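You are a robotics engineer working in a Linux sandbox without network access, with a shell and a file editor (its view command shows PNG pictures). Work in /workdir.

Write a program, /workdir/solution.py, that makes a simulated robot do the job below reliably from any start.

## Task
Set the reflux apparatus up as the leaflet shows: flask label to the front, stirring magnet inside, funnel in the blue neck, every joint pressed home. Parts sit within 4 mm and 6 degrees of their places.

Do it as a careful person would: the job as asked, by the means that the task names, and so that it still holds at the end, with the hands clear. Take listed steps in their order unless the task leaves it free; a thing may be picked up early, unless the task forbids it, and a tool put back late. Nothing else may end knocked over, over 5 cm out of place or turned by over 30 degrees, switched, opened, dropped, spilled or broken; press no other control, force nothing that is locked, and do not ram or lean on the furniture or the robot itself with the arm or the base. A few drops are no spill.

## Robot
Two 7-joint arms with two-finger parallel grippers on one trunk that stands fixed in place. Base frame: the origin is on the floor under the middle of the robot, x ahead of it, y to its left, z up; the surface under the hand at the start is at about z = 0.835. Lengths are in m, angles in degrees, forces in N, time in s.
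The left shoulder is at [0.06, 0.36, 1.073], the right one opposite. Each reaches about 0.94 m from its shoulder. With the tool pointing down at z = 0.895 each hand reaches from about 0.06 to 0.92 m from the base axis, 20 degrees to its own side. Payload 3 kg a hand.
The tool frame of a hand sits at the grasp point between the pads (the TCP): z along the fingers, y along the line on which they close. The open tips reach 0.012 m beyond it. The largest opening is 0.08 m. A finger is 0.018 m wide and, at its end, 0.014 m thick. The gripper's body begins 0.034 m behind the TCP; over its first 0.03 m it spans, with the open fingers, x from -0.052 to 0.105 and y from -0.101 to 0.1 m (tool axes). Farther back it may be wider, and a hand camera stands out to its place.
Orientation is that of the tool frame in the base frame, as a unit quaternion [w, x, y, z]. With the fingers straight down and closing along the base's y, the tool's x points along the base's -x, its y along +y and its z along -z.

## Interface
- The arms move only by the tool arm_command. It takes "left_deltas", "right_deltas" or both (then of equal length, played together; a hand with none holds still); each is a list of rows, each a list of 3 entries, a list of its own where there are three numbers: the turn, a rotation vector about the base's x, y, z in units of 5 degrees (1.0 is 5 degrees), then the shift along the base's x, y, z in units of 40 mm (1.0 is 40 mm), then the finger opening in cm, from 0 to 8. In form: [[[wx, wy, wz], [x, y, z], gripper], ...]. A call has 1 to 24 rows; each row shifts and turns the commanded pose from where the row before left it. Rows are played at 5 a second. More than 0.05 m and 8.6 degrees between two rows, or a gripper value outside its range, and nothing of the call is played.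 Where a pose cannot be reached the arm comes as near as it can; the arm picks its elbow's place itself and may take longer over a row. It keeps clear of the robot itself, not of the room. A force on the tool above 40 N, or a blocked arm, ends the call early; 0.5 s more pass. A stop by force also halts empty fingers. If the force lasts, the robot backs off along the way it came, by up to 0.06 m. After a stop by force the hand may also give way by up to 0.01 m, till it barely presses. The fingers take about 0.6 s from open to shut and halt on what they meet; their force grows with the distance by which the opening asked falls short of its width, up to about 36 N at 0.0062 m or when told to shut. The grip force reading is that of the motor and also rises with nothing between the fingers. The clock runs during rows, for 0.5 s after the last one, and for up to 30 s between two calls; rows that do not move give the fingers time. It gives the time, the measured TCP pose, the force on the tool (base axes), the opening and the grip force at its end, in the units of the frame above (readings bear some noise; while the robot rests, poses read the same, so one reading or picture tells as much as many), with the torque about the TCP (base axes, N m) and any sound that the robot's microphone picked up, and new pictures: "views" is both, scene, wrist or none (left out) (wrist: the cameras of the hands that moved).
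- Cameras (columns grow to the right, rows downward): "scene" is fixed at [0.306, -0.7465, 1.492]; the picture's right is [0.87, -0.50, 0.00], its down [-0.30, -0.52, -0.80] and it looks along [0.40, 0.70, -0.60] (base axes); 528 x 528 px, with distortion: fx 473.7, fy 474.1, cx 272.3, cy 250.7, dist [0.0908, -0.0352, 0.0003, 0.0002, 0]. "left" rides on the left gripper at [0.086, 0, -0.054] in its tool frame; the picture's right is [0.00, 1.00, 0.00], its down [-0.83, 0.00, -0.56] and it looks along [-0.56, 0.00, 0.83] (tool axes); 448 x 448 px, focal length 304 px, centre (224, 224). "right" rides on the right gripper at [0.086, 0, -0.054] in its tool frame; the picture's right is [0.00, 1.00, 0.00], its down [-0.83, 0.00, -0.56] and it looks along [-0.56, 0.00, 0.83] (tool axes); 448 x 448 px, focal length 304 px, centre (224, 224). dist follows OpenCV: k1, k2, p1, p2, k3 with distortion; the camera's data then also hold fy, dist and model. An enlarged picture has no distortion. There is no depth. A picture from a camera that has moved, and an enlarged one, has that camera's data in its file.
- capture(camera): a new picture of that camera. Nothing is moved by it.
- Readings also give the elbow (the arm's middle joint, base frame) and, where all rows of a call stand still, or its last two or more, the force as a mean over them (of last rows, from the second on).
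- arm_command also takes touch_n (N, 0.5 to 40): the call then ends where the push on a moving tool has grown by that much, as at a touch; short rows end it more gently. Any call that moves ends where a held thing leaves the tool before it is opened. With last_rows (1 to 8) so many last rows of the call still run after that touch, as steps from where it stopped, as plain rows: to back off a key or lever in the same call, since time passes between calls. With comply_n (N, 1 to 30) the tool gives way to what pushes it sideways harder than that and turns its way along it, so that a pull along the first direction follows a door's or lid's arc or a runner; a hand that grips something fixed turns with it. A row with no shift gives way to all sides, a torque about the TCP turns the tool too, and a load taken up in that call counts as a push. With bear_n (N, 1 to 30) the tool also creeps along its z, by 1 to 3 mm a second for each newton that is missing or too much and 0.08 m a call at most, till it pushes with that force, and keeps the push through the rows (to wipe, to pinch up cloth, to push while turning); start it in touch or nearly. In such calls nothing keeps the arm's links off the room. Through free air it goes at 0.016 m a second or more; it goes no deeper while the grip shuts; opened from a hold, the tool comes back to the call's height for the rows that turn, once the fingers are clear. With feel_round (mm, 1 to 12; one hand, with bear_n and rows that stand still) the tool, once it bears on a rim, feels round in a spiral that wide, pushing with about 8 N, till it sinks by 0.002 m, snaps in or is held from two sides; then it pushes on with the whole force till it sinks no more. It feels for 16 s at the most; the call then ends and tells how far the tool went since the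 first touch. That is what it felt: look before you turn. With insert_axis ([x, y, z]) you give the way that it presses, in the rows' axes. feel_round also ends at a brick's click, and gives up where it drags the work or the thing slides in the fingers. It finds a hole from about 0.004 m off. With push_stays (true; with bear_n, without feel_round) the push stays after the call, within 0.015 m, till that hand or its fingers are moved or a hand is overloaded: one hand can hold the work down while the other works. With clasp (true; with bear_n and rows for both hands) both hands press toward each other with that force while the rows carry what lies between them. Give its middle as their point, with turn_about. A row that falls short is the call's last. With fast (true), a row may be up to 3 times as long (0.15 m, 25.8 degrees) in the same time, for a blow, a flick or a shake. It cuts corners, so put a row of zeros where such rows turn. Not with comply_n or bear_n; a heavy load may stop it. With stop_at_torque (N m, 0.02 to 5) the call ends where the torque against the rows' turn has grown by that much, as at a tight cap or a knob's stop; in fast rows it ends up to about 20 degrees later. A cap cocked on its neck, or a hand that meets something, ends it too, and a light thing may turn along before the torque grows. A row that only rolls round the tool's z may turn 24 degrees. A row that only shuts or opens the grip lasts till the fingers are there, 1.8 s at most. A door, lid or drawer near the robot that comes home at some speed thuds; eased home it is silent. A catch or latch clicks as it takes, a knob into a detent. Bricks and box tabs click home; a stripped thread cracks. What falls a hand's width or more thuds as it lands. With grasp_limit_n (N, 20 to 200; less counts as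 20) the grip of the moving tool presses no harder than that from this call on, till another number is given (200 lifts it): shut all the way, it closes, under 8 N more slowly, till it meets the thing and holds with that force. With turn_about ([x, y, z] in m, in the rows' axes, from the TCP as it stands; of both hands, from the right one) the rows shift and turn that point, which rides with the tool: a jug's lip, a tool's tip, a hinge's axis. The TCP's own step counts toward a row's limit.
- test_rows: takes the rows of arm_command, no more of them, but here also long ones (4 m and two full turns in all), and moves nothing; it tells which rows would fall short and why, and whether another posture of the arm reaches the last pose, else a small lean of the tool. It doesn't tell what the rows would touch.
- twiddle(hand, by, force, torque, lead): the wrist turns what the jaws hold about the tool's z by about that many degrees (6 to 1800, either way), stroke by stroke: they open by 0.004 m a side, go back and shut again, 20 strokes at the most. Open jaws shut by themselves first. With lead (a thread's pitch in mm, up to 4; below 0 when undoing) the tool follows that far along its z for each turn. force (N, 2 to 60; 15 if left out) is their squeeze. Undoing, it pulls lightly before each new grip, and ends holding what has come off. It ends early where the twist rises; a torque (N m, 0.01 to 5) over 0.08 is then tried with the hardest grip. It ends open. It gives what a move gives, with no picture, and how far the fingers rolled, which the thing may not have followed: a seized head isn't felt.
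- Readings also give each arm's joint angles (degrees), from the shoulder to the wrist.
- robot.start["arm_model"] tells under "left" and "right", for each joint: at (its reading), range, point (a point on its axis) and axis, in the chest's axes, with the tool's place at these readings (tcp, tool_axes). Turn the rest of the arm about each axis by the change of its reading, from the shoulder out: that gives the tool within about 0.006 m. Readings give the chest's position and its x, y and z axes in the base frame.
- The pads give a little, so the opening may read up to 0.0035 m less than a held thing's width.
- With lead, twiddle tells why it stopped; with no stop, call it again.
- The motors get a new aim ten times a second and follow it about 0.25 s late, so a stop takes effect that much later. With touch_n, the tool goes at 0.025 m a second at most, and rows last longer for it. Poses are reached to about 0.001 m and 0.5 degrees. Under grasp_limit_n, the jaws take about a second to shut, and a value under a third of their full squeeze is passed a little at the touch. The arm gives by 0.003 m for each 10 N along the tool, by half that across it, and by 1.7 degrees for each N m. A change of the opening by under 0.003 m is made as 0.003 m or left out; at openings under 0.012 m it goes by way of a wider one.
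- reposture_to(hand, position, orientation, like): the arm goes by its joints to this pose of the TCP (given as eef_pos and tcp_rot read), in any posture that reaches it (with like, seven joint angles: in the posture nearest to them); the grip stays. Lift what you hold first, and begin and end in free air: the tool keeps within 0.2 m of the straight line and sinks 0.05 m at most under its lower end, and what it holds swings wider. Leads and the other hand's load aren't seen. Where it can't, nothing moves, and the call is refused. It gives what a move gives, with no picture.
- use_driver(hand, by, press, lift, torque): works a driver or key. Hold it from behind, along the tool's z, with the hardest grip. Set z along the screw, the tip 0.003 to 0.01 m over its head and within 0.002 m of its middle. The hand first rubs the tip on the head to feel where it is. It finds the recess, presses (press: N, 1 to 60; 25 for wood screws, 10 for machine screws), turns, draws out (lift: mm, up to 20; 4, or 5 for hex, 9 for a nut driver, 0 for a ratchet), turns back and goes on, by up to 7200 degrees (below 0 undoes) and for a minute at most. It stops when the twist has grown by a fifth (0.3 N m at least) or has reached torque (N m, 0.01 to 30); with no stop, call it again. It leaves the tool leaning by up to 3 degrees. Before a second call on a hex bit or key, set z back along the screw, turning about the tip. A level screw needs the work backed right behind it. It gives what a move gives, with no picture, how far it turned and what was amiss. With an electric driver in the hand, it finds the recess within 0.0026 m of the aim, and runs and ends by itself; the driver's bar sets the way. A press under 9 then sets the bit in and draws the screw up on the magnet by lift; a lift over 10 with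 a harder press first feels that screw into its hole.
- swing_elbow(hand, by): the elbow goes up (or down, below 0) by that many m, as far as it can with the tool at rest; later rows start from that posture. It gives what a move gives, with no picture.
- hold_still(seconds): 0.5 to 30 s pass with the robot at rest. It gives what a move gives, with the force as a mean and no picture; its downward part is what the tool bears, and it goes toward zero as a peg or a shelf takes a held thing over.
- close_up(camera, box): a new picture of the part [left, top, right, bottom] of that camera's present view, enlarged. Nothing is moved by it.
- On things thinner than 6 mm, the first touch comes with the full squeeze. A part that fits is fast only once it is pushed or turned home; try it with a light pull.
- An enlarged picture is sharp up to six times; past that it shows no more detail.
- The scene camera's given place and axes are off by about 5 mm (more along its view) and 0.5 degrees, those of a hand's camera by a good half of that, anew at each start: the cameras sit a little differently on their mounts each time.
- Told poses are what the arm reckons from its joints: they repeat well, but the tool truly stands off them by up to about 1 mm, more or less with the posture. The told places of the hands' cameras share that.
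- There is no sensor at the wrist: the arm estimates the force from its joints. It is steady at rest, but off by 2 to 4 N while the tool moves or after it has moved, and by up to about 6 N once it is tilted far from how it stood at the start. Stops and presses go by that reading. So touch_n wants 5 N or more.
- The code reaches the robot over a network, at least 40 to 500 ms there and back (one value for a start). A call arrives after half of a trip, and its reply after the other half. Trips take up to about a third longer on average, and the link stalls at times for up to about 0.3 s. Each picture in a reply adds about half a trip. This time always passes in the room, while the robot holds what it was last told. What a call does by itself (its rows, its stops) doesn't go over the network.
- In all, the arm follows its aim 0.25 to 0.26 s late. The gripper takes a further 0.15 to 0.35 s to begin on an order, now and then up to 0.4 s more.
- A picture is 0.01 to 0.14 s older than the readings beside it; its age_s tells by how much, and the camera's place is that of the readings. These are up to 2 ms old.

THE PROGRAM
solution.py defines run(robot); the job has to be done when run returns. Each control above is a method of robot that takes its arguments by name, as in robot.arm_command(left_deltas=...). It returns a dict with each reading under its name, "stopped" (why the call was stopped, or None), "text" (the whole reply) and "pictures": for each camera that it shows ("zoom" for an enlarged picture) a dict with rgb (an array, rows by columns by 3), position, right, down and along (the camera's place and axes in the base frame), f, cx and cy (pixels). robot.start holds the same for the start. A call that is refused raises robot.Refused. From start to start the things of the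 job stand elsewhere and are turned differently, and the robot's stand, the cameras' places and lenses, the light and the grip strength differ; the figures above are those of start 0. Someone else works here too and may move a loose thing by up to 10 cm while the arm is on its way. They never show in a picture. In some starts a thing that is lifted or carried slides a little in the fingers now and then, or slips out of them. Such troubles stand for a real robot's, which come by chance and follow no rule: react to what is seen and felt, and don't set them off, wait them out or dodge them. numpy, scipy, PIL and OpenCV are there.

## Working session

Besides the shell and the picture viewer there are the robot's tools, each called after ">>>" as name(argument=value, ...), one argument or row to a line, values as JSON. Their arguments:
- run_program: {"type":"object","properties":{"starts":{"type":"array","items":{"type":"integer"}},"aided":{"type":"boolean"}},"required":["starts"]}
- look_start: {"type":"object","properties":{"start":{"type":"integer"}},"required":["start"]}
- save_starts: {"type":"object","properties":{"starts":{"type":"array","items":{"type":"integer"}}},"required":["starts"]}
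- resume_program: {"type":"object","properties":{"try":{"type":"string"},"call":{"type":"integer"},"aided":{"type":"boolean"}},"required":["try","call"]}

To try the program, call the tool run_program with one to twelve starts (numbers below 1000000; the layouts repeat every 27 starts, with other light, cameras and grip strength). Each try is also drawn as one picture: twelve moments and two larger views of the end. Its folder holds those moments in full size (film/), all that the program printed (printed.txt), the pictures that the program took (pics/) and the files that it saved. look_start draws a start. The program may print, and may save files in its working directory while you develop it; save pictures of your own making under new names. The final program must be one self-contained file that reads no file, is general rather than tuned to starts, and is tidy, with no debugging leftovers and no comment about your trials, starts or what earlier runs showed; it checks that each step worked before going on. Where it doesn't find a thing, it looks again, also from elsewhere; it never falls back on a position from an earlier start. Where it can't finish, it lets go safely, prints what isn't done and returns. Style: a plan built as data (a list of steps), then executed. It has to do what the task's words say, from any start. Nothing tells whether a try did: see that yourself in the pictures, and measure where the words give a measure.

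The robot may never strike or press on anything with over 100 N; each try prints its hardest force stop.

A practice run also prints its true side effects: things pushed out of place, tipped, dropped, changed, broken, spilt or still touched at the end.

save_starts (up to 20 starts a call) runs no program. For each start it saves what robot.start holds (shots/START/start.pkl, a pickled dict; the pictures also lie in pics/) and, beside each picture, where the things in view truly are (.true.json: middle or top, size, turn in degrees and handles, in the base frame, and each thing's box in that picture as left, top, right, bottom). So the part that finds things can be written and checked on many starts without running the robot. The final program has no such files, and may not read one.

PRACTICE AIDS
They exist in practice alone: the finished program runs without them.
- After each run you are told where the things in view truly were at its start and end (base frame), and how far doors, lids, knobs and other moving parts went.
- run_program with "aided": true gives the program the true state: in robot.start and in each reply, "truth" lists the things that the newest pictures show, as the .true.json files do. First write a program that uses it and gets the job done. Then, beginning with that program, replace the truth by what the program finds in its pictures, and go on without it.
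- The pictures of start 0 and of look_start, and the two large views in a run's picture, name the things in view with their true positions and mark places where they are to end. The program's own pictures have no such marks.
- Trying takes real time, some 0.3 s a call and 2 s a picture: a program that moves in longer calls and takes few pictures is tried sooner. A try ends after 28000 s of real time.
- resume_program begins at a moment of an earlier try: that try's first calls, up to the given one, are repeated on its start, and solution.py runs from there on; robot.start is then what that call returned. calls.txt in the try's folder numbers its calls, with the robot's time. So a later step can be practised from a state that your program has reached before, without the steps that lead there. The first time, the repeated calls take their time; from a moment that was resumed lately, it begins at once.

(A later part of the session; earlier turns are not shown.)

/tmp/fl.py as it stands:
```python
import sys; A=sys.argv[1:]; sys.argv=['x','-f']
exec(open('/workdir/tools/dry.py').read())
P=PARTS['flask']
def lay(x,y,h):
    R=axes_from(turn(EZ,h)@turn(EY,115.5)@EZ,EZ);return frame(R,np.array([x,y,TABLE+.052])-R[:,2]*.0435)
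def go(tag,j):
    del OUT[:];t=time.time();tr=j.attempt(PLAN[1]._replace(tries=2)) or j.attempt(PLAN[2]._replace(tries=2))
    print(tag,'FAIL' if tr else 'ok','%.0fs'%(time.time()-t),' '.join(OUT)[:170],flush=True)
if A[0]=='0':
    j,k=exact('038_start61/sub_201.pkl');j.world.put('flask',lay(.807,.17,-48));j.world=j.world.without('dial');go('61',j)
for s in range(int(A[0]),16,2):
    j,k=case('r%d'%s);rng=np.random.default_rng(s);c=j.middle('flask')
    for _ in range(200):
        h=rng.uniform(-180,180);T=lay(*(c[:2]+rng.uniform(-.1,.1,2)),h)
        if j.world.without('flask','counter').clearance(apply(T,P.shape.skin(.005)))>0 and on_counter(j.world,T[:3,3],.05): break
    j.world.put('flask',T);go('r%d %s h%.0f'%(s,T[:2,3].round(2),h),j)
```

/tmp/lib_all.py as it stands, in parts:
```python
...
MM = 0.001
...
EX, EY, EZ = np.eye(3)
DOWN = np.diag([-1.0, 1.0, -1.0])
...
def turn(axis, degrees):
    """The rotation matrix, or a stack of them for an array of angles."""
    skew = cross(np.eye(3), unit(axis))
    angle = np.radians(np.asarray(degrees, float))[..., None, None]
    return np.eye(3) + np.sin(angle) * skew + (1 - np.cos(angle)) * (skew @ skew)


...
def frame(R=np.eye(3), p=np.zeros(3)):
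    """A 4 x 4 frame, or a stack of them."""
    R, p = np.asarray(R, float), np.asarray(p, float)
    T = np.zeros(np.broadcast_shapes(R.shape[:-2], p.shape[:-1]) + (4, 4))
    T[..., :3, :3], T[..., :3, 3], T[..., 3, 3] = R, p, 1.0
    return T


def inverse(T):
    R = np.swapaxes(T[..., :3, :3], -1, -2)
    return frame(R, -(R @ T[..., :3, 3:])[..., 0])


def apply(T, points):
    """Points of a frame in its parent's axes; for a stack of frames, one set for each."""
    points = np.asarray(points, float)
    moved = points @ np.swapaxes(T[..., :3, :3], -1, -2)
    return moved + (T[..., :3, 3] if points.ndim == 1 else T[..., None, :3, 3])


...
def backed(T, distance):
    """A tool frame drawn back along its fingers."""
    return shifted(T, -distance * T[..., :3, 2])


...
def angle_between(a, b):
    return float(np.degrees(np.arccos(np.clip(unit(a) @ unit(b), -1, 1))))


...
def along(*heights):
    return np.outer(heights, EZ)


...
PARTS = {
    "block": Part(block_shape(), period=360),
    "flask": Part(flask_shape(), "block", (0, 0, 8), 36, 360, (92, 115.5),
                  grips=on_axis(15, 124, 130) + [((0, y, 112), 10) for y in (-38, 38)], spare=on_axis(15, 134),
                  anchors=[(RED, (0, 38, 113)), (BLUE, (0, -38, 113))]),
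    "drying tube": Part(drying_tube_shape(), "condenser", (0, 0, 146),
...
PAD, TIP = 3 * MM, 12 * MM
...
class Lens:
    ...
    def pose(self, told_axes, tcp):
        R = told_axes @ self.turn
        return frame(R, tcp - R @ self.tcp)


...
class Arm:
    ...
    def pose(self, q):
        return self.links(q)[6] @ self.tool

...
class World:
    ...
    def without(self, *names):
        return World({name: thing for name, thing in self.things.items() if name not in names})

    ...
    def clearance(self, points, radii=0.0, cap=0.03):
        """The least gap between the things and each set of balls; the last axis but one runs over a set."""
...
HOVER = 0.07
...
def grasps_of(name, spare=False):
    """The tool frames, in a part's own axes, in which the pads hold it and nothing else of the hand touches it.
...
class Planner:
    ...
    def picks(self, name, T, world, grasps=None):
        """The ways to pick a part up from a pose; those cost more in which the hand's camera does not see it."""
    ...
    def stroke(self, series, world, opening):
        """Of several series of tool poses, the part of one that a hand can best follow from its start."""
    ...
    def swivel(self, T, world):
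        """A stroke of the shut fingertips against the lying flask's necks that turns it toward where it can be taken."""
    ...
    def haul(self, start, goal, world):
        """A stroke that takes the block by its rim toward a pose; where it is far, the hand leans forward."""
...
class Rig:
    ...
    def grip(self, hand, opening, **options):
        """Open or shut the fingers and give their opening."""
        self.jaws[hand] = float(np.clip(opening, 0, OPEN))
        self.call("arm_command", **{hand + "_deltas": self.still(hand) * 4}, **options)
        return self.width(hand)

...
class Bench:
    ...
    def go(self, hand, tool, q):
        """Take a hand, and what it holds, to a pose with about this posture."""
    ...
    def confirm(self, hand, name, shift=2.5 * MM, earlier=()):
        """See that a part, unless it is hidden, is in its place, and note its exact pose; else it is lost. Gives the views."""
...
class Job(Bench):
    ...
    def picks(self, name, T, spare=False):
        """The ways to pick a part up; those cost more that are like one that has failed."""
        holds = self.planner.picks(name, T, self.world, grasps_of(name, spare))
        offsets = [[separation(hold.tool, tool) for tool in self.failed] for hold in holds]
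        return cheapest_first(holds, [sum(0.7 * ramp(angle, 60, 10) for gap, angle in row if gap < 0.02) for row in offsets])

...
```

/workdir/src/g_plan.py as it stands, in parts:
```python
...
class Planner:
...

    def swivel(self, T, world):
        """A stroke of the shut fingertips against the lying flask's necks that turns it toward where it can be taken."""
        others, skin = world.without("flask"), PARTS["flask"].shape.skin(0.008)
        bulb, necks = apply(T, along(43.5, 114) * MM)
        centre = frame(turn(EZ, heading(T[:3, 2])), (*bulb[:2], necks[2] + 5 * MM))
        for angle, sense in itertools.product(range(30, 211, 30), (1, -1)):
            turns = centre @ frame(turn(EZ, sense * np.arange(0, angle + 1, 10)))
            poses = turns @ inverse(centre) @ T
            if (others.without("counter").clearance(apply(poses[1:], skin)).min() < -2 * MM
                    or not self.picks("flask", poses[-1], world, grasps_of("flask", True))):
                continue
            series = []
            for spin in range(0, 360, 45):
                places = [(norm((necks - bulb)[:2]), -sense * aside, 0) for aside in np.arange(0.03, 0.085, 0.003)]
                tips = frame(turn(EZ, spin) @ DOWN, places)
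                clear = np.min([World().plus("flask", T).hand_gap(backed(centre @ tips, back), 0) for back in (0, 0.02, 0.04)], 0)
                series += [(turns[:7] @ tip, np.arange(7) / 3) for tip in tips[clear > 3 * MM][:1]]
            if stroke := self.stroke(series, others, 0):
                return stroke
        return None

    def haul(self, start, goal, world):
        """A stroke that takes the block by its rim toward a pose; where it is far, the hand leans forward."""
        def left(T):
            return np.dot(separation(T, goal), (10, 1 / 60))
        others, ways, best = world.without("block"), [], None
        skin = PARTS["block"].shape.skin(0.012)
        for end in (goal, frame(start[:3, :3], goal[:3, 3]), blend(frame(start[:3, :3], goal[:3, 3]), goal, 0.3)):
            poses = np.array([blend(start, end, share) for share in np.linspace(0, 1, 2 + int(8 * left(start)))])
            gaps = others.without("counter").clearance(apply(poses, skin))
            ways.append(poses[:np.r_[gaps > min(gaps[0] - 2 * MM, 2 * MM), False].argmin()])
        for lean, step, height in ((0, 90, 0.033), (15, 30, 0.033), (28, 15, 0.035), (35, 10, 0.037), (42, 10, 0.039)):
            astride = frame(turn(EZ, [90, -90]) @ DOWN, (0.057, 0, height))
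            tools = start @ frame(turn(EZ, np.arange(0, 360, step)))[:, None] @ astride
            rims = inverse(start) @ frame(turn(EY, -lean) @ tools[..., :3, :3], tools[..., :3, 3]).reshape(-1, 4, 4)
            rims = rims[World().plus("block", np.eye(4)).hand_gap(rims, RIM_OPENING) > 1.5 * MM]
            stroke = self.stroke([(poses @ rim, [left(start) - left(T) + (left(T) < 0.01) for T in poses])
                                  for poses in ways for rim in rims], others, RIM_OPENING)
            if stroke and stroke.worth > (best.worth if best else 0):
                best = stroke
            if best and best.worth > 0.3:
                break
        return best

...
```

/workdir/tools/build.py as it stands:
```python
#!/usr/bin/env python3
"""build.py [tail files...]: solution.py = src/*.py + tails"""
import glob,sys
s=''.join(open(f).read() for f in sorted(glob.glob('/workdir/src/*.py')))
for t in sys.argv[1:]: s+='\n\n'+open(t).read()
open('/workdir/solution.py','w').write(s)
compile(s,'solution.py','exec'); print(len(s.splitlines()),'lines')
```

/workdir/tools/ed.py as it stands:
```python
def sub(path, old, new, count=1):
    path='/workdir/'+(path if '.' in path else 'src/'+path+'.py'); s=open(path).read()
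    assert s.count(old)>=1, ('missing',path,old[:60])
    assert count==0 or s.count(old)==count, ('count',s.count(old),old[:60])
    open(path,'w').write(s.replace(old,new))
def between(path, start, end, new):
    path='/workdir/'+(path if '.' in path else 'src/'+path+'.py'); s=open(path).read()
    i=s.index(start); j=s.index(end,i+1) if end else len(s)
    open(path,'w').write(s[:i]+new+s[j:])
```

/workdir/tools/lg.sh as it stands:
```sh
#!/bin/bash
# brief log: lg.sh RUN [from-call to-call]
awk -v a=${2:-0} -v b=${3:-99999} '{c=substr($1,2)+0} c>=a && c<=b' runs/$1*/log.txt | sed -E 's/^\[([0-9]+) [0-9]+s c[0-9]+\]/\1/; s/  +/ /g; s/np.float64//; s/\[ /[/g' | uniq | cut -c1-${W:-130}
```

```bash
cd /workdir && sed -n 225,297p src/g_plan.py && grep -n "def make_room" -A45 src/j_job.py
```

```text
        tools, aways, openings = (np.array([getattr(hold, key) for hold in holds]) for key in ("tool", "away", "opening"))
        gaps = np.minimum(world.hand_gap(tools, openings, 0.008), world.hand_gap(shifted(tools, aways), openings, 0.008))
        return any(gap > 6 * MM and self.arm_gap(hold.hand, hold.q, world) > 0.02 for gap, hold in zip(gaps, holds))

    def stroke(self, series, world, opening):
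        """Of several series of tool poses, the part of one that a hand can best follow from its start."""
        best = None
        for tools, worth in series:
            clear = world.hand_gap(np.r_[[backed(tools[0], HOVER), backed(tools[0], HOVER / 2)], tools], opening, 4 * MM)
            tools = tools[:max(0, np.r_[clear > 2 * MM, False].argmin() - 2)]
            for hand in HANDS if len(tools) > 1 else ():
                (q,), (cost,) = self.postures(hand, world, tools[:1], [-HOVER * tools[0, :3, 2]])
                there = q
                for count, tool in enumerate(tools[1:] if np.isfinite(cost) else (), 2):
                    there, strain = self.arms[hand].follow(there, tool)
                    if strain > 0.8 or self.arm_gap(hand, there, world) < 8 * MM:
                        break
                    cost = max(cost, strain)
                    if best is None or worth[count - 1] - 0.3 * cost > best.worth:
                        best = Stroke(worth[count - 1] - 0.3 * cost, hand, tools[:count], q)
        return best

    def slides(self, name, T, world):
        """Ways to slide a lying part along its axis and to turn it that end where there is room to take it.

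        Each is a series of level frames at the part's thickest place; the shortest come first.
        """
        part, others = PARTS[name], world.without(name, "counter")
        point, radius = max(part.grips, key=lambda grip: (grip[1], -norm(grip[0] - part.shape.middle)))
        start = frame(turn(EZ, heading(T[:3, 2])), apply(T, point))
        skin = part.shape.skin(0.006)
        body = apply(inverse(start) @ T, skin[::1 + len(skin) // 150])
        least = min(others.clearance(apply(start, body)) - 1.5 * MM, 0.0)
        steps = np.array([frame(p=0.01 * EX), frame(p=-0.01 * EX), frame(turn(EZ, 15)), frame(turn(EZ, -15))])
        takes = frame(turn(EZ, [0, 180]) @ DOWN, 7 * MM * EZ)
        paths, seen = [[start]], set()
        for _ in range(26):
            ends = (np.array([path[-1] for path in paths])[:, None] @ steps).reshape(-1, 4, 4)
            fresh = []
            for k, end in enumerate(ends):
                cell = (*np.rint((end[:2, 3] - start[:2, 3]) / 0.009), round(heading(end[:3, 0] @ start[:3, :3]) / 15) % 24)
                if cell not in seen and on_counter(world, end[:3, 3], min(0.04, edge_gap(world, start[:3, 3]) - MM)):
                    seen.add(cell)
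                    fresh.append(k)
            fresh = np.array(fresh, int)
            fresh = fresh[others.clearance(apply(ends[fresh], body), cap=2 * MM) > least]
            if len(fresh) == 0:
                return
            paths = [paths[k // 4] + [ends[k]] for k in fresh]
            room = others.hand_gap((ends[fresh, None] @ takes).reshape(-1, 4, 4), 2 * radius + WIDE, 6 * MM)
            roomy = (room.reshape(-1, 2).max(1) > 5 * MM) & (ends[fresh, 0, 3] < max(0.82, start[0, 3] + 0.04))
            yield from (shifted(np.array(path), (TABLE + 2 * radius - start[2, 3]) * EZ)
                        for path, fine in zip(paths, roomy) if fine)

    def nudge(self, name, T, world):
        """A stroke of the shut fingertips, pressed on a lying part, that brings it toward a roomier place."""
        best, spins = None, turn(EZ, [90, -90, 60, -60, 120, -120, 30, -30, 150, -150, 0, 180]) @ DOWN
        paths = (path for path in itertools.islice(self.slides(name, T, world), 0, 150, 3)
                 if self.picks(name, path[-1] @ inverse(path[0]) @ T, world))
        paths = list(itertools.islice(paths, 8))
        asides = frame(p=np.vstack([np.zeros(3), turn(EZ, np.arange(0, 360, 45)) @ EX * 3.5 * MM]))
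        for lean, path in itertools.product((0, 12, 24), paths):
            path = path @ asides[world.without(name, "counter").clearance((path[0] @ asides)[:, None, :3, 3], cap=0.014).argmax()]
            worth = np.linspace(0, 1, len(path)) + (np.arange(len(path)) == len(path) - 1) - 0.01 * lean
            series = [(backed(frame(turn(EY, -lean) @ path[:, :3, :3] @ spin, path[:, :3, 3]), TIP), worth - 0.03 * (k // 2))
                      for k, spin in enumerate(spins)]
            stroke = self.stroke(series, world.without(name), 0)
            if stroke and (best is None or stroke.worth > best.worth):
                best = stroke
            if best and best.worth > 1.2:
                break
        return best

206:    def make_room(self, name, zones, waiting):
207-        """Move the neighbour that hems a part in most, or else slide the part as far as it goes."""
208-        def ease(world):
209-            return min(hold.cost for spare in (False, True)
210-                       for hold in [*self.planner.picks(name, T, world, grasps_of(name, spare)), Hold(10, *[None] * 9)])
211-        T, top = self.world.pose(name), self.middle(name) + np.outer([0, 0.05, 0.1], EZ)
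212-        gaps = {other: self.world.only(other).clearance(top, np.array([0.03, 0.08, 0.08]), 0.1)
213-                for other in self.loose() if other not in (name, *waiting)}
214-        near = [other for other in gaps if gaps[other] < 0.05]
215-        stroke = self.planner.swivel(T, self.world) if name == "flask" else self.planner.nudge(name, T, self.world)
216-        if near and len(waiting) < 2 and (stroke is None or ease(self.world.without(*near)) < 10):
217-            zones = {**dict(zones), "round the " + name: (Balls(top[:1], np.array([0.12])), np.eye(4))}
218-            worst = min(near, key=lambda other: gaps[other] + ease(self.world.without(other)))
219-            return self.fetch(worst, True, zones, (*waiting, name))
220-        if stroke is None:
221-            self.lost.add(name)
222-            raise Hemmed(f"the fingers cannot get at the {name}")
223-        self.nudge(name, stroke)
224-
225-    def seat_for_held(self):
226-        """The held part's seat; a part that has no front may stay turned as it is."""
227-        seat = seat_in(self.world, self.held.name)
228-        roll = angle_about(seat[:3, 2], seat[:3, 0], self.held_pose()[:3, 0])
229-        return seat @ frame(turn(EZ, roll * (PARTS[self.held.name].period != 360)))
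230-
231-    def line_up(self, name):
232-        """Bring a part over its host, where the other hand can see it if that may be. Gives its hold at the seat."""
233-        if not self.held:
234-            self.fetch(name)
235-        hand, rise, arrived = self.held.hand, PARTS[name].dip + GATE, False
236-        for way in unlike(self.ways_to(seat_in(self.world, name), rise, Planner.seats), 35)[:3]:
237-            self.park(OTHER[hand])
238-            with contextlib.suppress(NoWay):
239-                self.go(hand, shifted(way.tool, rise * EZ), way.q)
240-                self.check_grip()
241-                arrived, hold = True, self.set_right(way)
242-                if hold:
243-                    return hold
244-                self.barred = []
245-        if not arrived:
246-            self.put_down()
247-            raise Replan
248-        return self.hover(rise)
249-
250-    def set_right(self, way):
251-        """Set the held part straight over its seat by the other hand's camera. Gives its hold there, or None if unseen."""
```

```bash
cd /workdir && grep -n "def nudge" -A32 src/j_job.py; grep -n "flask" src/b_parts.py | head -20; grep -n "def bear\|def touch\|def follow\|def move\|def grip\|def press" -A16 src/h_rig.py | head -120
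```

```text
135:    def nudge(self, name, stroke):
136-        """Set the shut fingertips on or beside a lying part and slide it along."""
137-        hand, first = stroke.hand, stroke.tools[0]
138-        self.park(OTHER[hand])
139-        self.rig.grip(hand, 0)
140-        self.go(hand, backed(first, HOVER), stroke.q)
141-        before = self.world.pose(name)
142-        self.confirm(hand, name)
143-        T = self.world.pose(name)
144-        if angle_between(before[:3, 2], T[:3, 2]) > 8:
145-            raise Replan
146-        offset = (self.middle(name) - apply(before, PARTS[name].shape.middle)) * (1, 1, 0)
147-        self.rig.move(hand, backed(shifted(first, offset), 0.03))
148-        self.descend(hand, name, shifted(first, offset), 8 * MM)
149-        offset[2] = max(self.rig.aim[hand][2, 3] - first[2, 3], 0) - 4 * MM
150-        for tool in corners(stroke.tools):
151-            if self.rig.move(hand, shifted(tool, offset), 0.008, touch_n=15)["stopped"]:
152-                break
153-        reached = frame(tool[:3, :3], (*self.rig.aim[hand][:2, 3], tool[2, 3]))
154-        self.world.put(name, reached @ inverse(first) @ before)
155-        self.rig.move(hand, backed(self.rig.aim[hand], HOVER), 0.01)
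156-        self.follow_up(name)
157-
158-    def future(self, name):
159-        """The world as it will be when it is a part's turn."""
160-        world = self.world.plus("block", self.world.pose("block") if self.site is None else self.site)
161-        for other in itertools.takewhile(lambda part: part != name, ORDER):
162-            if other not in self.tower:
163-                world.put(other, seat_in(world, other))
164-        return world
165-
166-    def picks(self, name, T, spare=False):
167-        """The ways to pick a part up; those cost more that are like one that has failed."""
46:def flask_shape():
138:    "flask": Part(flask_shape(), "block", (0, 0, 8), 36, 360, (92, 115.5),
151:    "condenser": Part(condenser_shape(), "flask", (0, 0, 109), 26.5, 360,
154:    "funnel": Part(funnel_shape(), "flask", (0, -38, 101.3), period=360,
157:    "adaptor": Part(adaptor_shape(), "flask", (0, 38, 101.3),
161:    "magnet": Part(magnet_shape(), "flask", (0, 0, 148), 0, grips=on_axis(5, 0), anchors=[(WHITE, along(0))]),
71:    def move(self, hand, goal, step=0.02, rest=0, gently=0.0, **options):
72-        """Move the tool in a straight line, by so far in a row, and then rest for some rows. Gives the last reply.
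73-
74-        gently: how much of the way's end to take in very short rows.
75-        """
76-        start = self.aim[hand]
77-        distance, angle = separation(start, goal)
78-        slow = min(gently / (distance + 1e-9), 0.9)
79-        counts = int(max(1, np.ceil(distance / step), np.ceil(angle / (200 * step)))), int(np.ceil(slow * distance / (1.5 * MM)))
80-        spin = np.degrees(rotvec(goal[:3, :3] @ start[:3, :3].T)) / 5
81-        shift = (goal[:3, 3] - start[:3, 3]) / 0.04
82-        rows = [[(spin * share / count).tolist(), (shift * share / count).tolist(), self.jaws[hand] * 100]
83-                for share, count in zip((1 - slow, slow), counts) for _ in range(count)] + self.still(hand) * rest
84-        for first in range(0, len(rows), 24):
85-            reply = self.call("arm_command", **{hand + "_deltas": rows[first:first + 24]}, **options)
86-            if reply["stopped"]:
87-                self.aim[hand] = self.tool(hand)
--
95:    def grip(self, hand, opening, **options):
96-        """Open or shut the fingers and give their opening."""
97-        self.jaws[hand] = float(np.clip(opening, 0, OPEN))
98-        self.call("arm_command", **{hand + "_deltas": self.still(hand) * 4}, **options)
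99-        return self.width(hand)
100-
101-    def sink(self, hand, goal, point):
102-        """Go down to a pose in short steps, each of which sets right how far a point of the tool has strayed.
103-
104-        Gives the force that the tool bears idle.
105-        """
106-        lead, forces = np.zeros(3), []
107-        for height in np.multiply((8, 4, 0, 3, 0, 3, 0), MM):
108-            step = shifted(goal, height * EZ)
109-            self.move(hand, shifted(step, lead), 0.006, rest=1)
110-            forces.append(self.force(hand))
111-            error = (apply(step, point) - apply(self.tool(hand), point)) * (1, 1, 0)
```

```bash
cd /workdir && sed -n 46,58p src/b_parts.py; sed -n 138,142p src/b_parts.py; grep -n "def descend" -A22 src/j_job.py src/i_bench.py; grep -n "def corners" -A12 src/*.py; grep -n "def follow_up" -A16 src/*.py
```

```text
def flask_shape():
    arc = np.radians(np.linspace(-56.8, 73, 12))
    z, r = 43.5 + 52 * np.sin(arc), 52 * np.cos(arc)
    shape = Shape().lathe([(z[k], z[k + 1], r[k], r[k + 1], GLASS) for k in range(11)])
    shape.lathe([(93, 106, 15, 15, GLASS), (106, 135.5, 15, 15, WHITE)]).ring((0, 0, 135.5), 13.0, GLASS, WHITE)
    for y, band in ((-38, BLUE), (38, RED)):
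        shape.lathe([(70, 98.5, 9.9, 9.9, GLASS), (98.5, 105.7, 9.9, 9.9, WHITE), (105.7, 119.7, 10.1, 10.1, band),
                     (119.7, 122.7, 9.9, 9.9, WHITE)], (0, y, 0))
        with_socket(shape, 122.7, (0, y))
    return shape


def necks_shape():
    "flask": Part(flask_shape(), "block", (0, 0, 8), 36, 360, (92, 115.5),
                  grips=on_axis(15, 124, 130) + [((0, y, 112), 10) for y in (-38, 38)], spare=on_axis(15, 134),
                  anchors=[(RED, (0, 38, 113)), (BLUE, (0, -38, 113))]),
    "drying tube": Part(drying_tube_shape(), "condenser", (0, 0, 146),
                        grips=on_axis(12, 48) + on_axis(10, 81), spare=on_axis(6.4, 9), anchors=[(ORANGE, along(47))]),
src/j_job.py:37:    def descend(self, hand, name, goal, slack=4 * MM):
src/j_job.py-38-        """Creep from the present pose to one at a part; where something is in the way, go back."""
src/j_job.py-39-        start = self.rig.aim[hand]
src/j_job.py-40-        if not self.creep(hand, goal, slack):
src/j_job.py-41-            self.rig.move(hand, start)
src/j_job.py-42-            self.lost.add(name)
src/j_job.py-43-            raise Trouble(f"something is in the way at the {name}")
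src/j_job.py-44-
src/j_job.py-45-    def take(self, name, hold):
src/j_job.py-46-        """Pick a part up."""
src/j_job.py-47-        hand, before = hold.hand, self.world.pose(name)
src/j_job.py-48-        self.failed.append(hold.tool)
src/j_job.py-49-        self.park(OTHER[hand])
src/j_job.py-50-        self.rig.grip(hand, hold.opening)
src/j_job.py-51-        self.go(hand, shifted(hold.tool, hold.away), hold.q)
src/j_job.py-52-        views = self.confirm(hand, name)
src/j_job.py-53-        for share in (0.45, 0):
src/j_job.py-54-            T = self.world.pose(name)
src/j_job.py-55-            tool = carried(name, before, T) @ hold.tool
src/j_job.py-56-            grasp = only(inverse(T) @ tool, hold.width)
src/j_job.py-57-            hover = shifted(tool, hold.away)
src/j_job.py-58-            if angle_between(before[:3, 2], T[:3, 2]) > 30 or not self.planner.holds(
src/j_job.py-59-                    name, T, grasp, self.world, hold.rise, [hand], -0.3 * MM):
src/g_plan.py:104:def corners(tools):
src/g_plan.py-105-    """Of a series of poses, the first, the last and those at which the way changes."""
src/g_plan.py-106-    steps = inverse(tools[:-1]) @ tools[1:]
src/g_plan.py-107-    return tools[np.r_[True, abs(steps[1:] - steps[:-1]).max((1, 2)) > 0.005, True]]
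src/g_plan.py-108-
src/g_plan.py-109-
src/g_plan.py-110-def chosen(grasps, keys):
src/g_plan.py-111-    picked = [k for k, key in enumerate(grasps.keys) if key in keys]
src/g_plan.py-112-    return Grasps(*(column[picked] for column in grasps[:3]), [grasps.keys[k] for k in picked])
src/g_plan.py-113-
src/g_plan.py-114-
src/g_plan.py-115-def only(grasp, width):
src/g_plan.py-116-    return Grasps(grasp[None], np.array([width]), np.zeros(1), [None])
src/i_bench.py:209:    def follow_up(self, name):
src/i_bench.py-210-        """Find a part that has just been left on the counter; it may have rolled or toppled."""
src/i_bench.py-211-        self.lost.add(name)
src/i_bench.py-212-        self.find_lost()
src/i_bench.py-213-
src/i_bench.py-214-    def fit_held(self, views):
src/i_bench.py-215-        """Measure how the held part sits between the pads, where it may have swung or slid. Gives the fit's quality."""
src/i_bench.py-216-        hand, name, _, _ = self.held
src/i_bench.py-217-        T, tool, part = self.held_pose(), self.rig.tool(hand), PARTS[name]
src/i_bench.py-218-        closing, pivot = tool[:3, 1], apply(tool, PAD * EZ)
src/i_bench.py-219-        roll = max(roll_error(name, 2.0), 4 * (name == "flask"))
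src/i_bench.py-220-
src/i_bench.py-221-        def fit_from(start, wide):
src/i_bench.py-222-            scale = 0.5 if name == "magnet" else 1 + 1.5 * wide
src/i_bench.py-223-            fit = fit_pose(part.shape, start, views, np.multiply((1.4, 2.3, 2.3), scale * MM),
src/i_bench.py-224-                           [4.5 + 8 * wide, 1.7 + wide, roll], screens_for(name, self.world),
src/i_bench.py-225-                           axes_from(start[:3, 2], closing), apply(inverse(start), pivot))
```

```bash
cd /workdir && cat > /tmp/e1.py <<'EOF'
exec(open('/workdir/tools/ed.py').read())
between('g_plan','    def swivel(self','    def haul(self','''    def swivel(self, T, world):
        """A stroke of the fingertips, pressed astride the lying flask's bulb, that turns it to where it can be taken."""
        others, skin = world.without("flask"), PARTS["flask"].shape.skin(0.008)
        top = frame(p=apply(T, 43.5 * MM * EZ) + (np.sqrt(0.052 ** 2 - STRADDLE ** 2 / 4) + TIP) * EZ)
        least = min(others.without("counter").clearance(apply(T, skin)), 0) - 2 * MM
        for spare, angle, sense in itertools.product((False, True), range(30, 151, 15), (1, -1)):
            turns = top @ frame(turn(EZ, sense * np.arange(0, angle + 1, 15)))
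            poses = turns @ inverse(top) @ T
            if others.without("counter").clearance(apply(poses, skin)).min() > least and all(
                    self.picks("flask", pose, world, grasps_of("flask", spare)) for pose in poses[-2:]):
                series = [(turns @ frame(turn(EZ, spin) @ DOWN), np.arange(len(turns))) for spin in range(0, 360, 30)]
                if stroke := self.stroke(series, others, STRADDLE):
                    return stroke
        return None

''')
sub('j_job','''        """Set the shut fingertips on or beside a lying part and slide it along."""''','''        """Press the fingertips on a lying part and slide or turn it."""''')
sub('j_job','''        self.rig.grip(hand, 0)
        self.go(hand, backed(first, HOVER), stroke.q)
        before = self.world.pose(name)
        self.confirm(hand, name)
        T = self.world.pose(name)
        if angle_between(before[:3, 2], T[:3, 2]) > 8:''','''        self.rig.grip(hand, STRADDLE if name == "flask" else 0)
        self.go(hand, backed(first, HOVER), stroke.q)
        before = self.world.pose(name)
        self.confirm(hand, name)
        T = self.world.pose(name)
        if angle_between(before[:3, 2], T[:3, 2]) > 8:''')
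EOF
python3 /tmp/e1.py; grep -n "RIM_OPENING" src/*.py | head -3
```

```text
src/g_plan.py:7:RIM_OPENING = 0.045
src/g_plan.py:327:            rims = rims[World().plus("block", np.eye(4)).hand_gap(rims, RIM_OPENING) > 1.5 * MM]
src/g_plan.py:329:                                  for poses in ways for rim in rims], others, RIM_OPENING)
```

```bash
cd /workdir && sed -n 1,14p src/g_plan.py && sed -i 's/^RIM_OPENING = 0.045$/RIM_OPENING = 0.045\nSTRADDLE = 0.05/' src/g_plan.py && python3 tools/build.py exp/tail.py && (for k in 0 1; do OMP_NUM_THREADS=1 python3 -W ignore /tmp/fl.py $k & done; wait)
```

```text
# ---------------------------------------------------------------- planning

SLIM, WIDE = 8 * MM, 20 * MM
HOVER = 0.07
RIM_OPENING = 0.045
TRUNK = {"trunk": (Shape().box((-200, -200, 0), (200, 200, 1600), NOTHING), np.eye(4))}

# One way to hold a part at a pose. key is the same for grasps that the part's symmetry makes alike;
# away leads from the tool's pose to where the open hand comes from, and rise to where the part is free.
Hold = collections.namedtuple("Hold", "cost hand key grasp width opening tool q away rise")
Grasps = collections.namedtuple("Grasps", "frames widths costs keys")
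Stroke = collections.namedtuple("Stroke", "worth hand tools q")
3167 lines
61 ok 27s nudge flas 2.9 0mm45d take flas r30/1.1 put take funn r6/0.8 put dragr0 106mm0d take flas r43/0.5 >r60/0.0
r1 [0.72 0.02] h162 ok 62s take flas r46/0.4S put take dial l47/0.3 put nudge stop 2.0 10mm60d take stop r2/0.4 put dragl0 71mm28d take flas l0/0.1 >l0/0.0
r0 [ 0.55 -0.04] h49 ok 49s take flas r30/1.0 put nudge stop 2.0 29mm30d take stop l2/0.5 put dragr0 70mm103d take flas l43/0.3 >l60/0.1
r3 [0.73 0.24] h-149 ok 42s !Hemmed the fingers cannot get at the stopper take dryi l8/0.6S put dragr0 114mm24d take flas l39/0.9 >l90/0.0
r5 [0.64 0.08] h-77 ok 18s take flas l39/1.2 put dragr0 82mm42d take flas r30/0.2 >r30/0.0
r7 [0.85 0.06] h45 FAIL 63s take adap l0/1.1S put take stop r17/0.5 put take cond r15/0.2 put dragl0 84mm134d take ther l90/0.5 put !Hemmed the fingers cannot get at the flask !Hemmed the fingers ca
r2 [0.72 0.26] h-86 ok 141s nudge funn 2.0 10mm45d take funn r0/0.3 put !Hemmed the fingers cannot get at the stopper nudge dryi 1.7 30mm15d take dryi l21/0.7 put take flas r39/0.9 put nudge bung 1.
r9 [ 0.66 -0.01] h133 ok 52s nudge stop 2.0 30mm15d take stop r2/0.7 put take cond r15/0.4 put nudge dryi 2.0 18mm45d take dryi r0/0.8 put dragr0 46mm150d take flas r39/1.0 >r90/0.0
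r4 [ 0.79 -0.02] h-151 ok 42s nudge flas 7.0 0mm105d take flas l30/1.2 put take dial r8/0.2S put dragr0 62mm16d take flas r15/0.1 >r15/0.0
r11 [0.67 0.24] h-134 ok 47s take flas l30/1.0 put take stop l15/1.2 put take dryi r0/0.6 put dragr0 12mm154d take flas l0/0.1 >l0/0.0
r13 [ 0.87 -0.05] h131 ok 25s take dial r17/0.2 put dragr0 178mm144d dragr0 25mm17d take flas l30/1.0 put take flas r0/0.1 >r0/0.0
r6 [0.67 0.07] h14 ok 51s nudge flas 2.0 0mm30d take flas r30/1.4 put take dial l19/0.6S put take cond r0/0.2 put dragr0 73mm48d take flas l0/0.1 >l0/0.0
r15 [ 0.77 -0.04] h-164 ok 38s take flas l30/1.0 put take dial l20/1.0 put nudge bung 2.0 20mm0d take bung r13/0.3 put dragr0 134mm127d take flas l0/0.1 >l0/0.0
r8 [0.74 0.21] h-62 ok 41s take dial l13/0.3 put take flas l30/1.1 put nudge dryi 1.9 91mm15d take dryi r0/0.7 put dragl0 41mm39d take flas r54/0.2 >r45/0.0
r10 [ 0.79 -0.03] h-126 ok 32s take flas r30/1.0 put take cond r15/0.6 put dragr0 125mm131d take flas r30/0.2 >r30/0.0
r12 [0.66 0.12] h129 ok 51s take funn r0/0.2 put take cond l20/1.1S put nudge dryi 1.9 108mm0d take dryi l0/0.5 put take bung l28/0.5 put dragl0 91mm129d take flas r39/1.0 >r90/0.0
r14 [ 0.72 -0.01] h130 ok 21s take flas l30/1.0 put dragl0 78mm17d take flas l0/0.1 >l0/0.0
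```

```bash
cd /workdir; ls runs/038_start61/*.pkl | xargs -n1 basename | tr '\n' ' '; echo; ls runs/038_start64/ck_*.pkl | xargs -n1 basename | tr '\n' ' '; echo; cat exp/tail.py | head -120; grep -n "^PLAN" -A22 src/j_job.py
```

```text
ck_0.pkl ck_258.pkl ck_560.pkl ck_57.pkl rec.pkl search_166.pkl search_187.pkl search_201.pkl search_242.pkl search_332.pkl search_352.pkl search_364.pkl search_39.pkl search_402.pkl search_419.pkl search_447.pkl search_466.pkl search_491.pkl search_517.pkl search_542.pkl search_57.pkl search_84.pkl search_96.pkl sub_201.pkl sub_222.pkl sub_242.pkl sub_364.pkl sub_375.pkl sub_419.pkl sub_447.pkl sub_453.pkl sub_466.pkl sub_491.pkl sub_517.pkl sub_542.pkl sub_57.pkl sub_70.pkl 
ck_0.pkl ck_1085.pkl ck_1175.pkl ck_1262.pkl ck_1269.pkl ck_205.pkl ck_311.pkl ck_405.pkl ck_460.pkl ck_55.pkl ck_557.pkl ck_632.pkl ck_781.pkl ck_848.pkl ck_942.pkl 
import os,time,pickle,traceback
np.set_printoptions(precision=2,suppress=True,linewidth=220)
_S={'calls':0,'job':None,'pic':0,'t0':time.time()}
_LOG=open('log.txt','w');_print=print
def _log(*a):
    j=_S['job'];_print('[%d %.0fs c%.0f]'%(_S['calls'],j.rig.readings['time'] if j else 0,time.process_time()),*a,flush=True,file=_LOG)
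def print(*a):
    _log('!!',*a)
    if str(a[0]).startswith('Not done'): _print(str(a[0])[:60])
def _mm(v): return (np.asarray(v)*1e3).round(1)
def _d(A,B): d,a=separation(A,B);return '%.1fmm %.1fd'%(d*1e3,a)
def _overlay(tag,views,shape,T,others=()):
    ims=[]
    for view in views[:4]:
        im=view.rgb.copy();d=np.linalg.norm(apply(T,shape.middle)-view.eye)
        for q in visible_edges(shape,T,view,max(6*d/view.f,0.0003),others)[1]: cv2.circle(im,(int((q[0]-.5)*16),int((q[1]-.5)*16)),14,(255,0,255),-1,cv2.LINE_AA,4)
        ims.append(im)
    os.makedirs('ov',exist_ok=True);cv2.imwrite('ov/%04d_%s.jpg'%(_S['calls'],tag.replace(' ','_')),np.hstack(ims)[...,::-1])
def _wrap(cls,name,after=None,before=None):
    f=getattr(cls,name) if cls else globals()[name]
    def g(*a,**k):
        st=before(*a,**k) if before else None
        r=f(*a,**k)
        if after: after(r,st,*a,**k)
        return r
    if cls: setattr(cls,name,g)
    else: globals()[name]=g
def _call(r,st,rig,control,**k):
    _S['calls']+=1
    if r.get('stopped'): _log('  STOP',control,r['stopped'][:18]+r['stopped'][40:].replace('on the tool changed by as much as was asked','TOUCH').split('; the comma')[0][:90],{h:r[h+'_ft_force'] for h in HANDS if h+'_deltas' in k and h+'_ft_force' in r})
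    if r.get('heard'): _log('  HEARD',r['heard'])
_wrap(Rig,'call',_call)
_REC=open('rec.pkl','wb')
def _mv(r,st,rig,h,*a,**k):
    if not r['stopped']: pickle.dump((_S['calls'],h,rig.aim[h],rig.tool(h),rig.joints(h),rig.force(h),np.array(rig.readings[h+'_moment']),k.get('rest',0)),_REC);_REC.flush()
_wrap(Rig,'move',_mv)
def _refit(r,st,name,T,views,world,shift):
    _log('  refit',name,'q%.2f'%r.quality,_d(T@frame(p=PARTS[name].shape.middle),r.pose@frame(p=PARTS[name].shape.middle)),_err(name,r.pose));_overlay('refit_'+name+'_%.2f'%r.quality,views,PARTS[name].shape,r.pose)
_wrap(None,'refit',_refit)
def _fup(r,st,name,T,views,others,shift):
    if len(views)>1 and not _S.get('roll'): _log('  host',name,'q%.2f'%r.quality,np.array(r.by_view),_mm(r.pose[:3,3]-T[:3,3]),'%.1fd'%separation(T,r.pose)[1]);_overlay('host_'+name,views,PARTS[name].shape,r.pose,others)
_wrap(None,'fit_upright',_fup)
def _br(r,st,name,fit,*a):
    _S['roll']=0
    if name=='flask' and r is not fit: _log('  rolled flask q%.2f>%.2f %.1fd'%(fit.quality,r.quality,separation(fit.pose,r.pose)[1]))
_wrap(None,'best_roll',_br,lambda *a:_S.update(roll=1))
def _fh(r,st,j,views):
    T=j.held_pose();_log('  held',j.held.name,'q%.2f'%r,'tip',_mm(T[:3,3]-st[:3,3]),'%.1fd'%separation(T,st)[1],'w%.1f'%(j.rig.width(j.held.hand)*1e3),_err(j.held.name,T));_overlay('held_'+j.held.name,views,PARTS[j.held.name].shape,T)
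_wrap(Bench,'fit_held',_fh,lambda j,*a:j.held_pose())
def _part(r,st,S,name='block',region=None):
    T=r[0].pose;_log('  search',name,len(S.views),'q%.2f m%.2f'%(r[0].quality,r[1]),_mm(apply(T,PARTS[name].shape.middle)),T[:3,2],'%.0f'%heading(T[:3,0]),_err(name,T))
_wrap(Search,'part',_part);_wrap(Search,'block',lambda r,st,S,last:_part(r,st,S))
def _sv(j,names,views,*a):
    pickle.dump(dict(names=names,args=a,poses={n:T for n,(s,T) in j.world.things.items()},tower=j.tower,views=[(v.rgb,v.pose,v.f,v.centre,v.tcp,v.told_axes) for v in views]),open('search_%d.pkl'%_S['calls'],'wb'))
_wrap(Bench,'search',None,_sv)
def _hd(h): return '%s tilt%.0f cost%.2f key%s open%.0f'%(h.hand,angle_between(h.tool[:3,2],-EZ),h.cost,h.key,h.opening*1e3)
_wrap(Job,'take',None,lambda j,n,h:_log(' take',n,_hd(h)))
_wrap(Job,'put_down',None,lambda j,spot=None,*a:_log(' put_down',j.held.name,spot is not None and _mm(spot[:3,3])))
_wrap(Job,'nudge',None,lambda j,n,s:_log(' nudge',n,s.hand,'%.2f'%s.worth,len(s.tools),_d(s.tools[0],s.tools[-1])))
_wrap(Job,'drag',None,lambda j,n,s:s and _log(' drag',s.hand,'%.2f'%s.worth,_d(s.tools[0],s.tools[-1])))
_wrap(Job,'block_goal',lambda r,st,j:_log(' goal',_mm(r[0][:3,3]),r[2]))
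_wrap(Job,'line_up',lambda r,st,j,n:_log(' lined',_hd(r)))
def _state(j,hand):
    if not j.held: return ''
    try: s=j.seat_for_held();T=j.held_pose()
    except KeyError: return ''
    return 'tip-seat %s %.1fd'%(_mm(T[:3,3]-s[:3,3]),separation(T,s)[1])
_wrap(Job,'press',lambda r,st,j,h,idle,n,*a:_log('  pressed',j.rig.clicks[n:],'locked',sum(j.rig.clicks),j.doubtful,_state(j,h)))
_wrap(None,'changed_share',lambda r,st,a,b:(_log('  changed %.3f'%r),cv2.imwrite('ov/%04d_drop.jpg'%_S['calls'],np.hstack([a.rgb,b.rgb])[...,::-1])))
_wrap(Job,'insert',lambda r,st,j,h:_log('  inserted',_state(j,h.hand)))
_wrap(Rig,'sink',lambda r,st,rig,h,*a:_log('  sunk',_state(_S['job'],h),'w%.1f'%(rig.width(h)*1e3)))
def _tinit(self,*a):
    Exception.__init__(self,*a);_log('!!',type(self).__name__,str(self)[:150])
Trouble.__init__=_tinit
for _n in ('take','nudge','put_down','line_up','drag','make_room'): _wrap(Job,_n,None,lambda j,*a:_save(j,_S.get('k',0),'sub'))
def _dump(tag,j,views,**k):
    os.makedirs('dump',exist_ok=True)
    pickle.dump(dict(k,poses={n:T for n,(s,T) in j.world.things.items()},held=j.held and tuple(j.held),tools={h:j.rig.tool(h) for h in HANDS},widths={h:j.rig.width(h) for h in HANDS},truth=j.rig.readings.get('truth'),
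        views=[(v.rgb,v.pose,v.f,v.centre,v.tcp,v.told_axes) for v in views]),open('dump/%04d_%s.pkl'%(_S['calls'],tag.replace(' ','_')),'wb'))
_wrap(Bench,'fit_held',None,lambda j,views:_dump('held_'+j.held.name,j,views))
_NAME={'block':'heating block','magnet':'stirring magnet','dial':'dial thermometer','flask':'three-neck flask','adaptor':'thermometer adaptor','sleeve':'rubber sleeve','thermometer':'stem thermometer','funnel':'dropping funnel','stopper':'funnel stopper','condenser':'coil condenser','drying tube':'drying tube','bung':'vented bung'}
def _err(name,T):
    t=[t for t in _S['job'].rig.readings.get('truth') or [] if t['name']==_NAME[name]]
    return 'err%s'%_mm(apply(T,PARTS[name].shape.middle*EZ if name=='flask' else PARTS[name].shape.middle)-t[0]['centre']).round().astype(int)+(' yaw%+.0f'%wrap(heading(T[:3,0])+90-t[0]['yaw']) if PARTS[name].period==360 and t[0]['tilt']<25 else '') if t else ''
_wrap(Rig,'give_way',lambda r,st,rig,h,idle,drop,**k:_log('   gw %.1f'%(drop*1e3),_state(_S['job'],h) or _mm(rig.tool(h)[:3,3]),'dF',(rig.force(h)-idle).round(1),'F',rig.force(h).round(1),'M',np.array(rig.readings[h+'_moment']),'w%.1f'%(rig.width(h)*1e3)))
_wrap(Rig,'feel',lambda r,st,rig,h:_log('  felt',_state(_S['job'],h)))
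_wrap(Job,'press_again',lambda r,st,j,n:n in j.tower and _log(' press_again',n,r))
def _save(j,k,tag='ck'):
    pickle.dump(dict(k=k,calls=_S['calls'],poses={n:T for n,(s,T) in j.world.things.items()},tower=j.tower,lost=j.lost,held=j.held and tuple(j.held),
        lenses={h:(l.turn,l.tcp) for h,l in j.rig.lenses.items()},aim=j.rig.aim,locked=sum(j.rig.clicks),doubtful=j.doubtful,site=j.site,source=j.source and tuple(j.source),jaws=j.rig.jaws,readings={a:b for a,b in j.rig.readings.items() if a!='pictures'}),open('%s_%d.pkl'%(tag,_S['calls']),'wb'))
def _attempt(j,step):
    _S['job']=j;_log('STEP',step.text);_S['k']=[s.text for s in _PLAN].index(step.text);_save(j,_S['k'])
_wrap(Job,'attempt',None,_attempt)
def _logged(f):
    def g(*a):
        try: return f(*a)
        except Trouble: raise
        except Exception: _log('!! BUG',traceback.format_exc()[-1200:]);raise
    return g
PLAN=[s._replace(action=_logged(s.action)) for s in PLAN]
_PLAN=list(PLAN);_run=run
def run(robot):
    global Job,PLAN
    if 'arm_model' not in robot.start or robot.start['time']>0:
        c=pickle.load(open(open('/workdir/resume.txt').read().strip(),'rb'));robot.start={**c['readings'],**robot.start};J=Job
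        def Job(robot):
            j=J(robot);j.tower,j.lost,j.held=c['tower'],c['lost'],c['held'] and Held(*c['held']);j.rig.aim,j.rig.jaws=c['aim'],c['jaws'];j.rig.clicks=[1]*c['locked'];j.doubtful=set(c.get('doubtful',[]));j.site=c.get('site');j.source=c.get('source') and Hold(*c['source'])
            j.rig.lenses={h:Lens(*l) for h,l in c['lenses'].items()}
            j.world=World({n:(PARTS[n].shape if n in PARTS else FURNITURE.get(n,LEAFLET),T) for n,T in c['poses'].items()});return j
        PLAN=PLAN[c['k']:];_S['calls']=c['calls']
    try: _run(robot)
    except Exception: _log('CRASH',traceback.format_exc()[-1500:]);_print('CRASH')
    _save(_S['job'],len(_PLAN));_log('END real %.0fs open %d rss %d'%(time.time()-_S['t0'],_S['job'].open_joints(),__import__('resource').getrusage(0).ru_maxrss/1024))
569:PLAN = [
570-    Step("find the parts", Job.survey, tries=3),
571-    Step("set the heating block up", Job.set_up, "block"),
572-    Step("flask into the block, label to the front", Job.install, "flask"),
573-    Step("dial thermometer into the block's well", Job.stand_in, "dial"),
574-    Step("stirring magnet into the flask", Job.drop_in, "magnet"),
575-    Step("adaptor into the red neck", Job.install, "adaptor"),
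576-    Step("sleeve onto the adaptor", Job.install, "sleeve"),
577-    Step("stem thermometer through the sleeve", Job.install, "thermometer"),
578-    Step("funnel into the blue neck", Job.install, "funnel"),
579-    Step("stopper into the funnel", Job.install, "stopper"),
580-    Step("condenser into the middle neck", Job.install, "condenser"),
581-    Step("drying tube onto the condenser", Job.install, "drying tube"),
582-    Step("bung into the drying tube", Job.install, "bung"),
583-    Step("label still to the front", Job.square_up, tries=2),
584-    Step("every joint pressed home", Job.secure_all, tries=3),
585-]
586-ORDER = [step.part for step in PLAN if step.part not in (None, "block")]
587-
588-
589-def run(robot):
590-    job = Job(robot)
591-    for k, step in enumerate(PLAN):
```

```bash
cd /workdir && echo /workdir/runs/038_start64/ck_1262.pkl > resume.txt; W=150 tools/lg.sh 038_start64 1255 1270; W=150 tools/lg.sh 038_start61 195 260
```

```text
1255 gw 2.0 [757.1 -105.3 1060.1] dF [0.6 -1.2 7.2] F [1.6 0.6 5.8] M [-0.1 -0.22 0.09] w29.1
1256 gw 2.0 [757.1 -105.3 1060.1] dF [0.3 -1.3 10.6] F [1.3 0.5 9.2] M [-0.12 -0.15 0.09] w29.1
1257 gw 1.3 [757.1 -105.4 1060.1] dF [-1.8 -1.1 14.1] F [-0.8 0.7 12.7] M [-0.13 -0.06 0.07] w29.1
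1258 gw 1.3 [757.1 -105.3 1060.1] dF [-0.1 -1.8 16. ] F [0.9 0. 14.6] M [-0.17 -0.03 0.08] w29.1
1259 HEARD snap
1259 gw 1.3 [757.1 -105.4 1060.2] dF [-0.7 -0.1 17.6] F [0.3 1.7 16.2] M [-0.19 -0.02 0. ] w29.1
1260 pressed [1] locked 9 {'flask', 'bung', 'drying tube', 'condenser'} 
1262 press_again condenser True
1262 STEP every joint pressed home
1269 END real 2862s open 0 rss 290
201 refit flask q0.39 0.2mm 0.5d err[-14 -7 10]
201 refit flask q0.40 0.5mm 0.7d err[-14 -7 10]
201 refit flask q0.40 0.2mm 0.5d err[-14 -7 10]
201 refit flask q0.38 0.6mm 0.6d err[-14 -7 10]
201 refit flask q0.37 0.9mm 1.8d err[-14 -7 9]
201 refit flask q0.34 0.7mm 0.9d err[-14 -7 9]
201 search flask 6 q0.39 m0.27 [807.2 146.8 886.8] [-0.06 -1. 0.08] -1 err[-14 -7 10]
201 goal [675.5 49.8 835.6] ['funnel']
201 take funnel right tilt6 cost0.78 key(False, 125, (75.0)) open40
215 refit funnel q0.54 1.4mm 0.7d err[0 0 0]
217 refit funnel q0.59 0.4mm 0.6d err[0 1 0]
219 refit funnel q0.75 0.6mm 0.6d err[0 0 0]
222 held funnel q0.62 tip [-0.2 -0.1 0.8] 0.5d w19.0 err[0 0 0]
222 put_down funnel [810.5 -290.7 850.6]
242 search funnel 3 q0.82 m0.71 [812.5 -360.5 850.3] [0. -1. -0.] 0 err[0 0 0]
242 drag right 2.07 106.4mm 0.2d
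249 refit block q0.82 0.8mm 0.0d err[1 0 0] yaw-0
251 refit block q0.77 0.7mm 0.2d err[1 0 0] yaw+0
258 refit block q0.82 3.1mm 0.3d err[1 0 0] yaw+0
258 STEP flask into the block, label to the front
```

>>> resume_program(
  try="runs/038_start64",
  call=1262,
  aided=true,
)

```text
start 64: the program ran to its end; ended at 1968 s after 15 calls; force stops 0; side effects: none; picture: runs/039_start64/film.png
truly, at the start (base frame, m): heating block middle [0.823, -0.092, 0.864], turned 93.0 degrees; stirring magnet middle [0.632, -0.421, 0.868], turned -172.0 degrees; dial thermometer middle [0.853, 0.25, 0.852], turned -163.0 degrees; three-neck flask middle [0.793, 0.061, 0.884], turned -18.0 degrees; thermometer adaptor middle [0.584, -0.435, 0.845], turned -128.0 degrees; rubber sleeve middle [0.625, -0.294, 0.872], turned -59.0 degrees; stem thermometer middle [0.776, 0.251, 0.925], turned -90.0 degrees; dropping funnel middle [0.737, -0.202, 0.849], turned -82.0 degrees; funnel stopper middle [0.569, -0.227, 0.845], turned 157.0 degrees; coil condenser middle [0.821, -0.313, 0.848], turned 148.0 degrees; drying tube middle [0.629, -0.167, 0.847], turned -37.0 degrees; vented bung middle [0.698, -0.1, 0.845], turned 174.0 degrees; bench balance tare key middle [0.703, 0.471, 0.939], slid to -0.0 (shut 0.0, open 0.002); bench balance middle [0.83, 0.555, 0.918], turned -90.0 degrees
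truly, at the end (base frame, m): heating block middle [0.757, -0.103, 0.864], turned -93.0 degrees; stirring magnet middle [0.757, -0.105, 0.851], turned 92.0 degrees; dial thermometer middle [0.699, -0.152, 0.886], turned 44.0 degrees; three-neck flask middle [0.759, -0.104, 0.911], turned -91.0 degrees; thermometer adaptor middle [0.758, -0.142, 0.968], turned -126.0 degrees; rubber sleeve middle [0.758, -0.142, 0.992], turned 99.0 degrees; stem thermometer middle [0.758, -0.142, 0.96], turned -41.0 degrees; dropping funnel middle [0.757, -0.065, 1.014], turned -92.0 degrees; funnel stopper middle [0.759, -0.066, 1.08], turned -162.0 degrees; coil condenser middle [0.767, -0.104, 1.035], turned -92.0 degrees; drying tube middle [0.758, -0.103, 1.143], turned 159.0 degrees; vented bung middle [0.758, -0.103, 1.189], turned 176.0 degrees; bench balance tare key middle [0.703, 0.471, 0.939], slid to -0.0 (shut 0.0, open 0.002)
truly, parts that move: bench balance tare key slides from 0 (shut) to 2 (open) mm: -0 at the start, -0 to -0 on the way, -0 at the end; weighing drawer slides from 0 (shut) to 350 (open) mm: 0 at the start, 0 to 0 on the way, 0 at the end; spares drawer slides from 0 (shut) to 350 (open) mm: 0 at the start, 0 to 0 on the way, 0 at the end
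```

```bash
cd /workdir && W=170 tools/lg.sh 039_start64; W=150 tools/lg.sh 038_start61 258 500 | grep -v refit
```

```text
1262 STEP label still to the front
1268 HEARD pop
1269 HEARD snap
1271 !! Unseen the flask is not where it was
1271 STEP every joint pressed home
1277 END real 1094s open 0 rss 143
258 STEP flask into the block, label to the front
332 search flask 14 q0.47 m0.35 [819.8 148.9 885.4] [0.54 -0.84 -0.03] 35 err[-1 -5 8]
352 search flask 3 q0.45 m0.19 [821.8 149.5 883.7] [0.54 -0.84 0.01] 32 err[1 -4 7]
364 search flask 6 q0.44 m0.30 [821.2 149.5 884.9] [0.55 -0.84 -0.06] 37 err[0 -4 8]
364 take flask left tilt17 cost1.04 key(False, 179, (150.0)) open28
371 rolled flask q0.37>0.43 19.1d
373 rolled flask q0.48>0.62 11.3d
373 !! Trouble the flask has moved
375 take flask left tilt14 cost1.44 key(False, 177, (135.0)) open40
380 rolled flask q0.44>0.47 18.0d
383 rolled flask q0.44>0.49 17.1d
386 !! Trouble the fingers missed the flask
402 search flask 3 q0.42 m0.13 [822.2 149. 882.7] [0.56 -0.83 -0.04] 37 err[1 -5 6]
419 search flask 6 q0.42 m0.28 [820.6 149.6 886.1] [0.55 -0.83 -0.03] 36 err[0 -4 9]
419 take flask left tilt16 cost1.83 key(False, 176, (150.0)) open28
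432 !! Trouble the fingers missed the flask
447 search flask 3 q0.49 m0.32 [820.9 149.9 885.4] [0.57 -0.82 -0.07] 40 err[0 -4 8]
447 take flask left tilt15 cost2.48 key(False, 179, (150.0)) open28
453 !! Replan the plan no longer fits
453 !! Hemmed the fingers cannot get at the dial
466 search dial 3 q0.78 m0.69 [953.8 199.2 845.2] [-0.04 0.98 0.17] -89 err[0 0 0]
466 nudge flask left 1.85 3 10.0mm 15.0d
473 rolled flask q0.34>0.38 13.6d
475 STOP arm_command stopped in row 2 (TOUCH {'left': [-2.1, 1.3, -0.3]}
476 !! Trouble something is in the way at the flask
491 search flask 3 q0.71 m0.50 [813.3 176.5 877.2] [0.64 -0.63 -0.43] 137 err[1 0 0]
491 nudge flask left 1.87 4 0.0mm 45.0d
```

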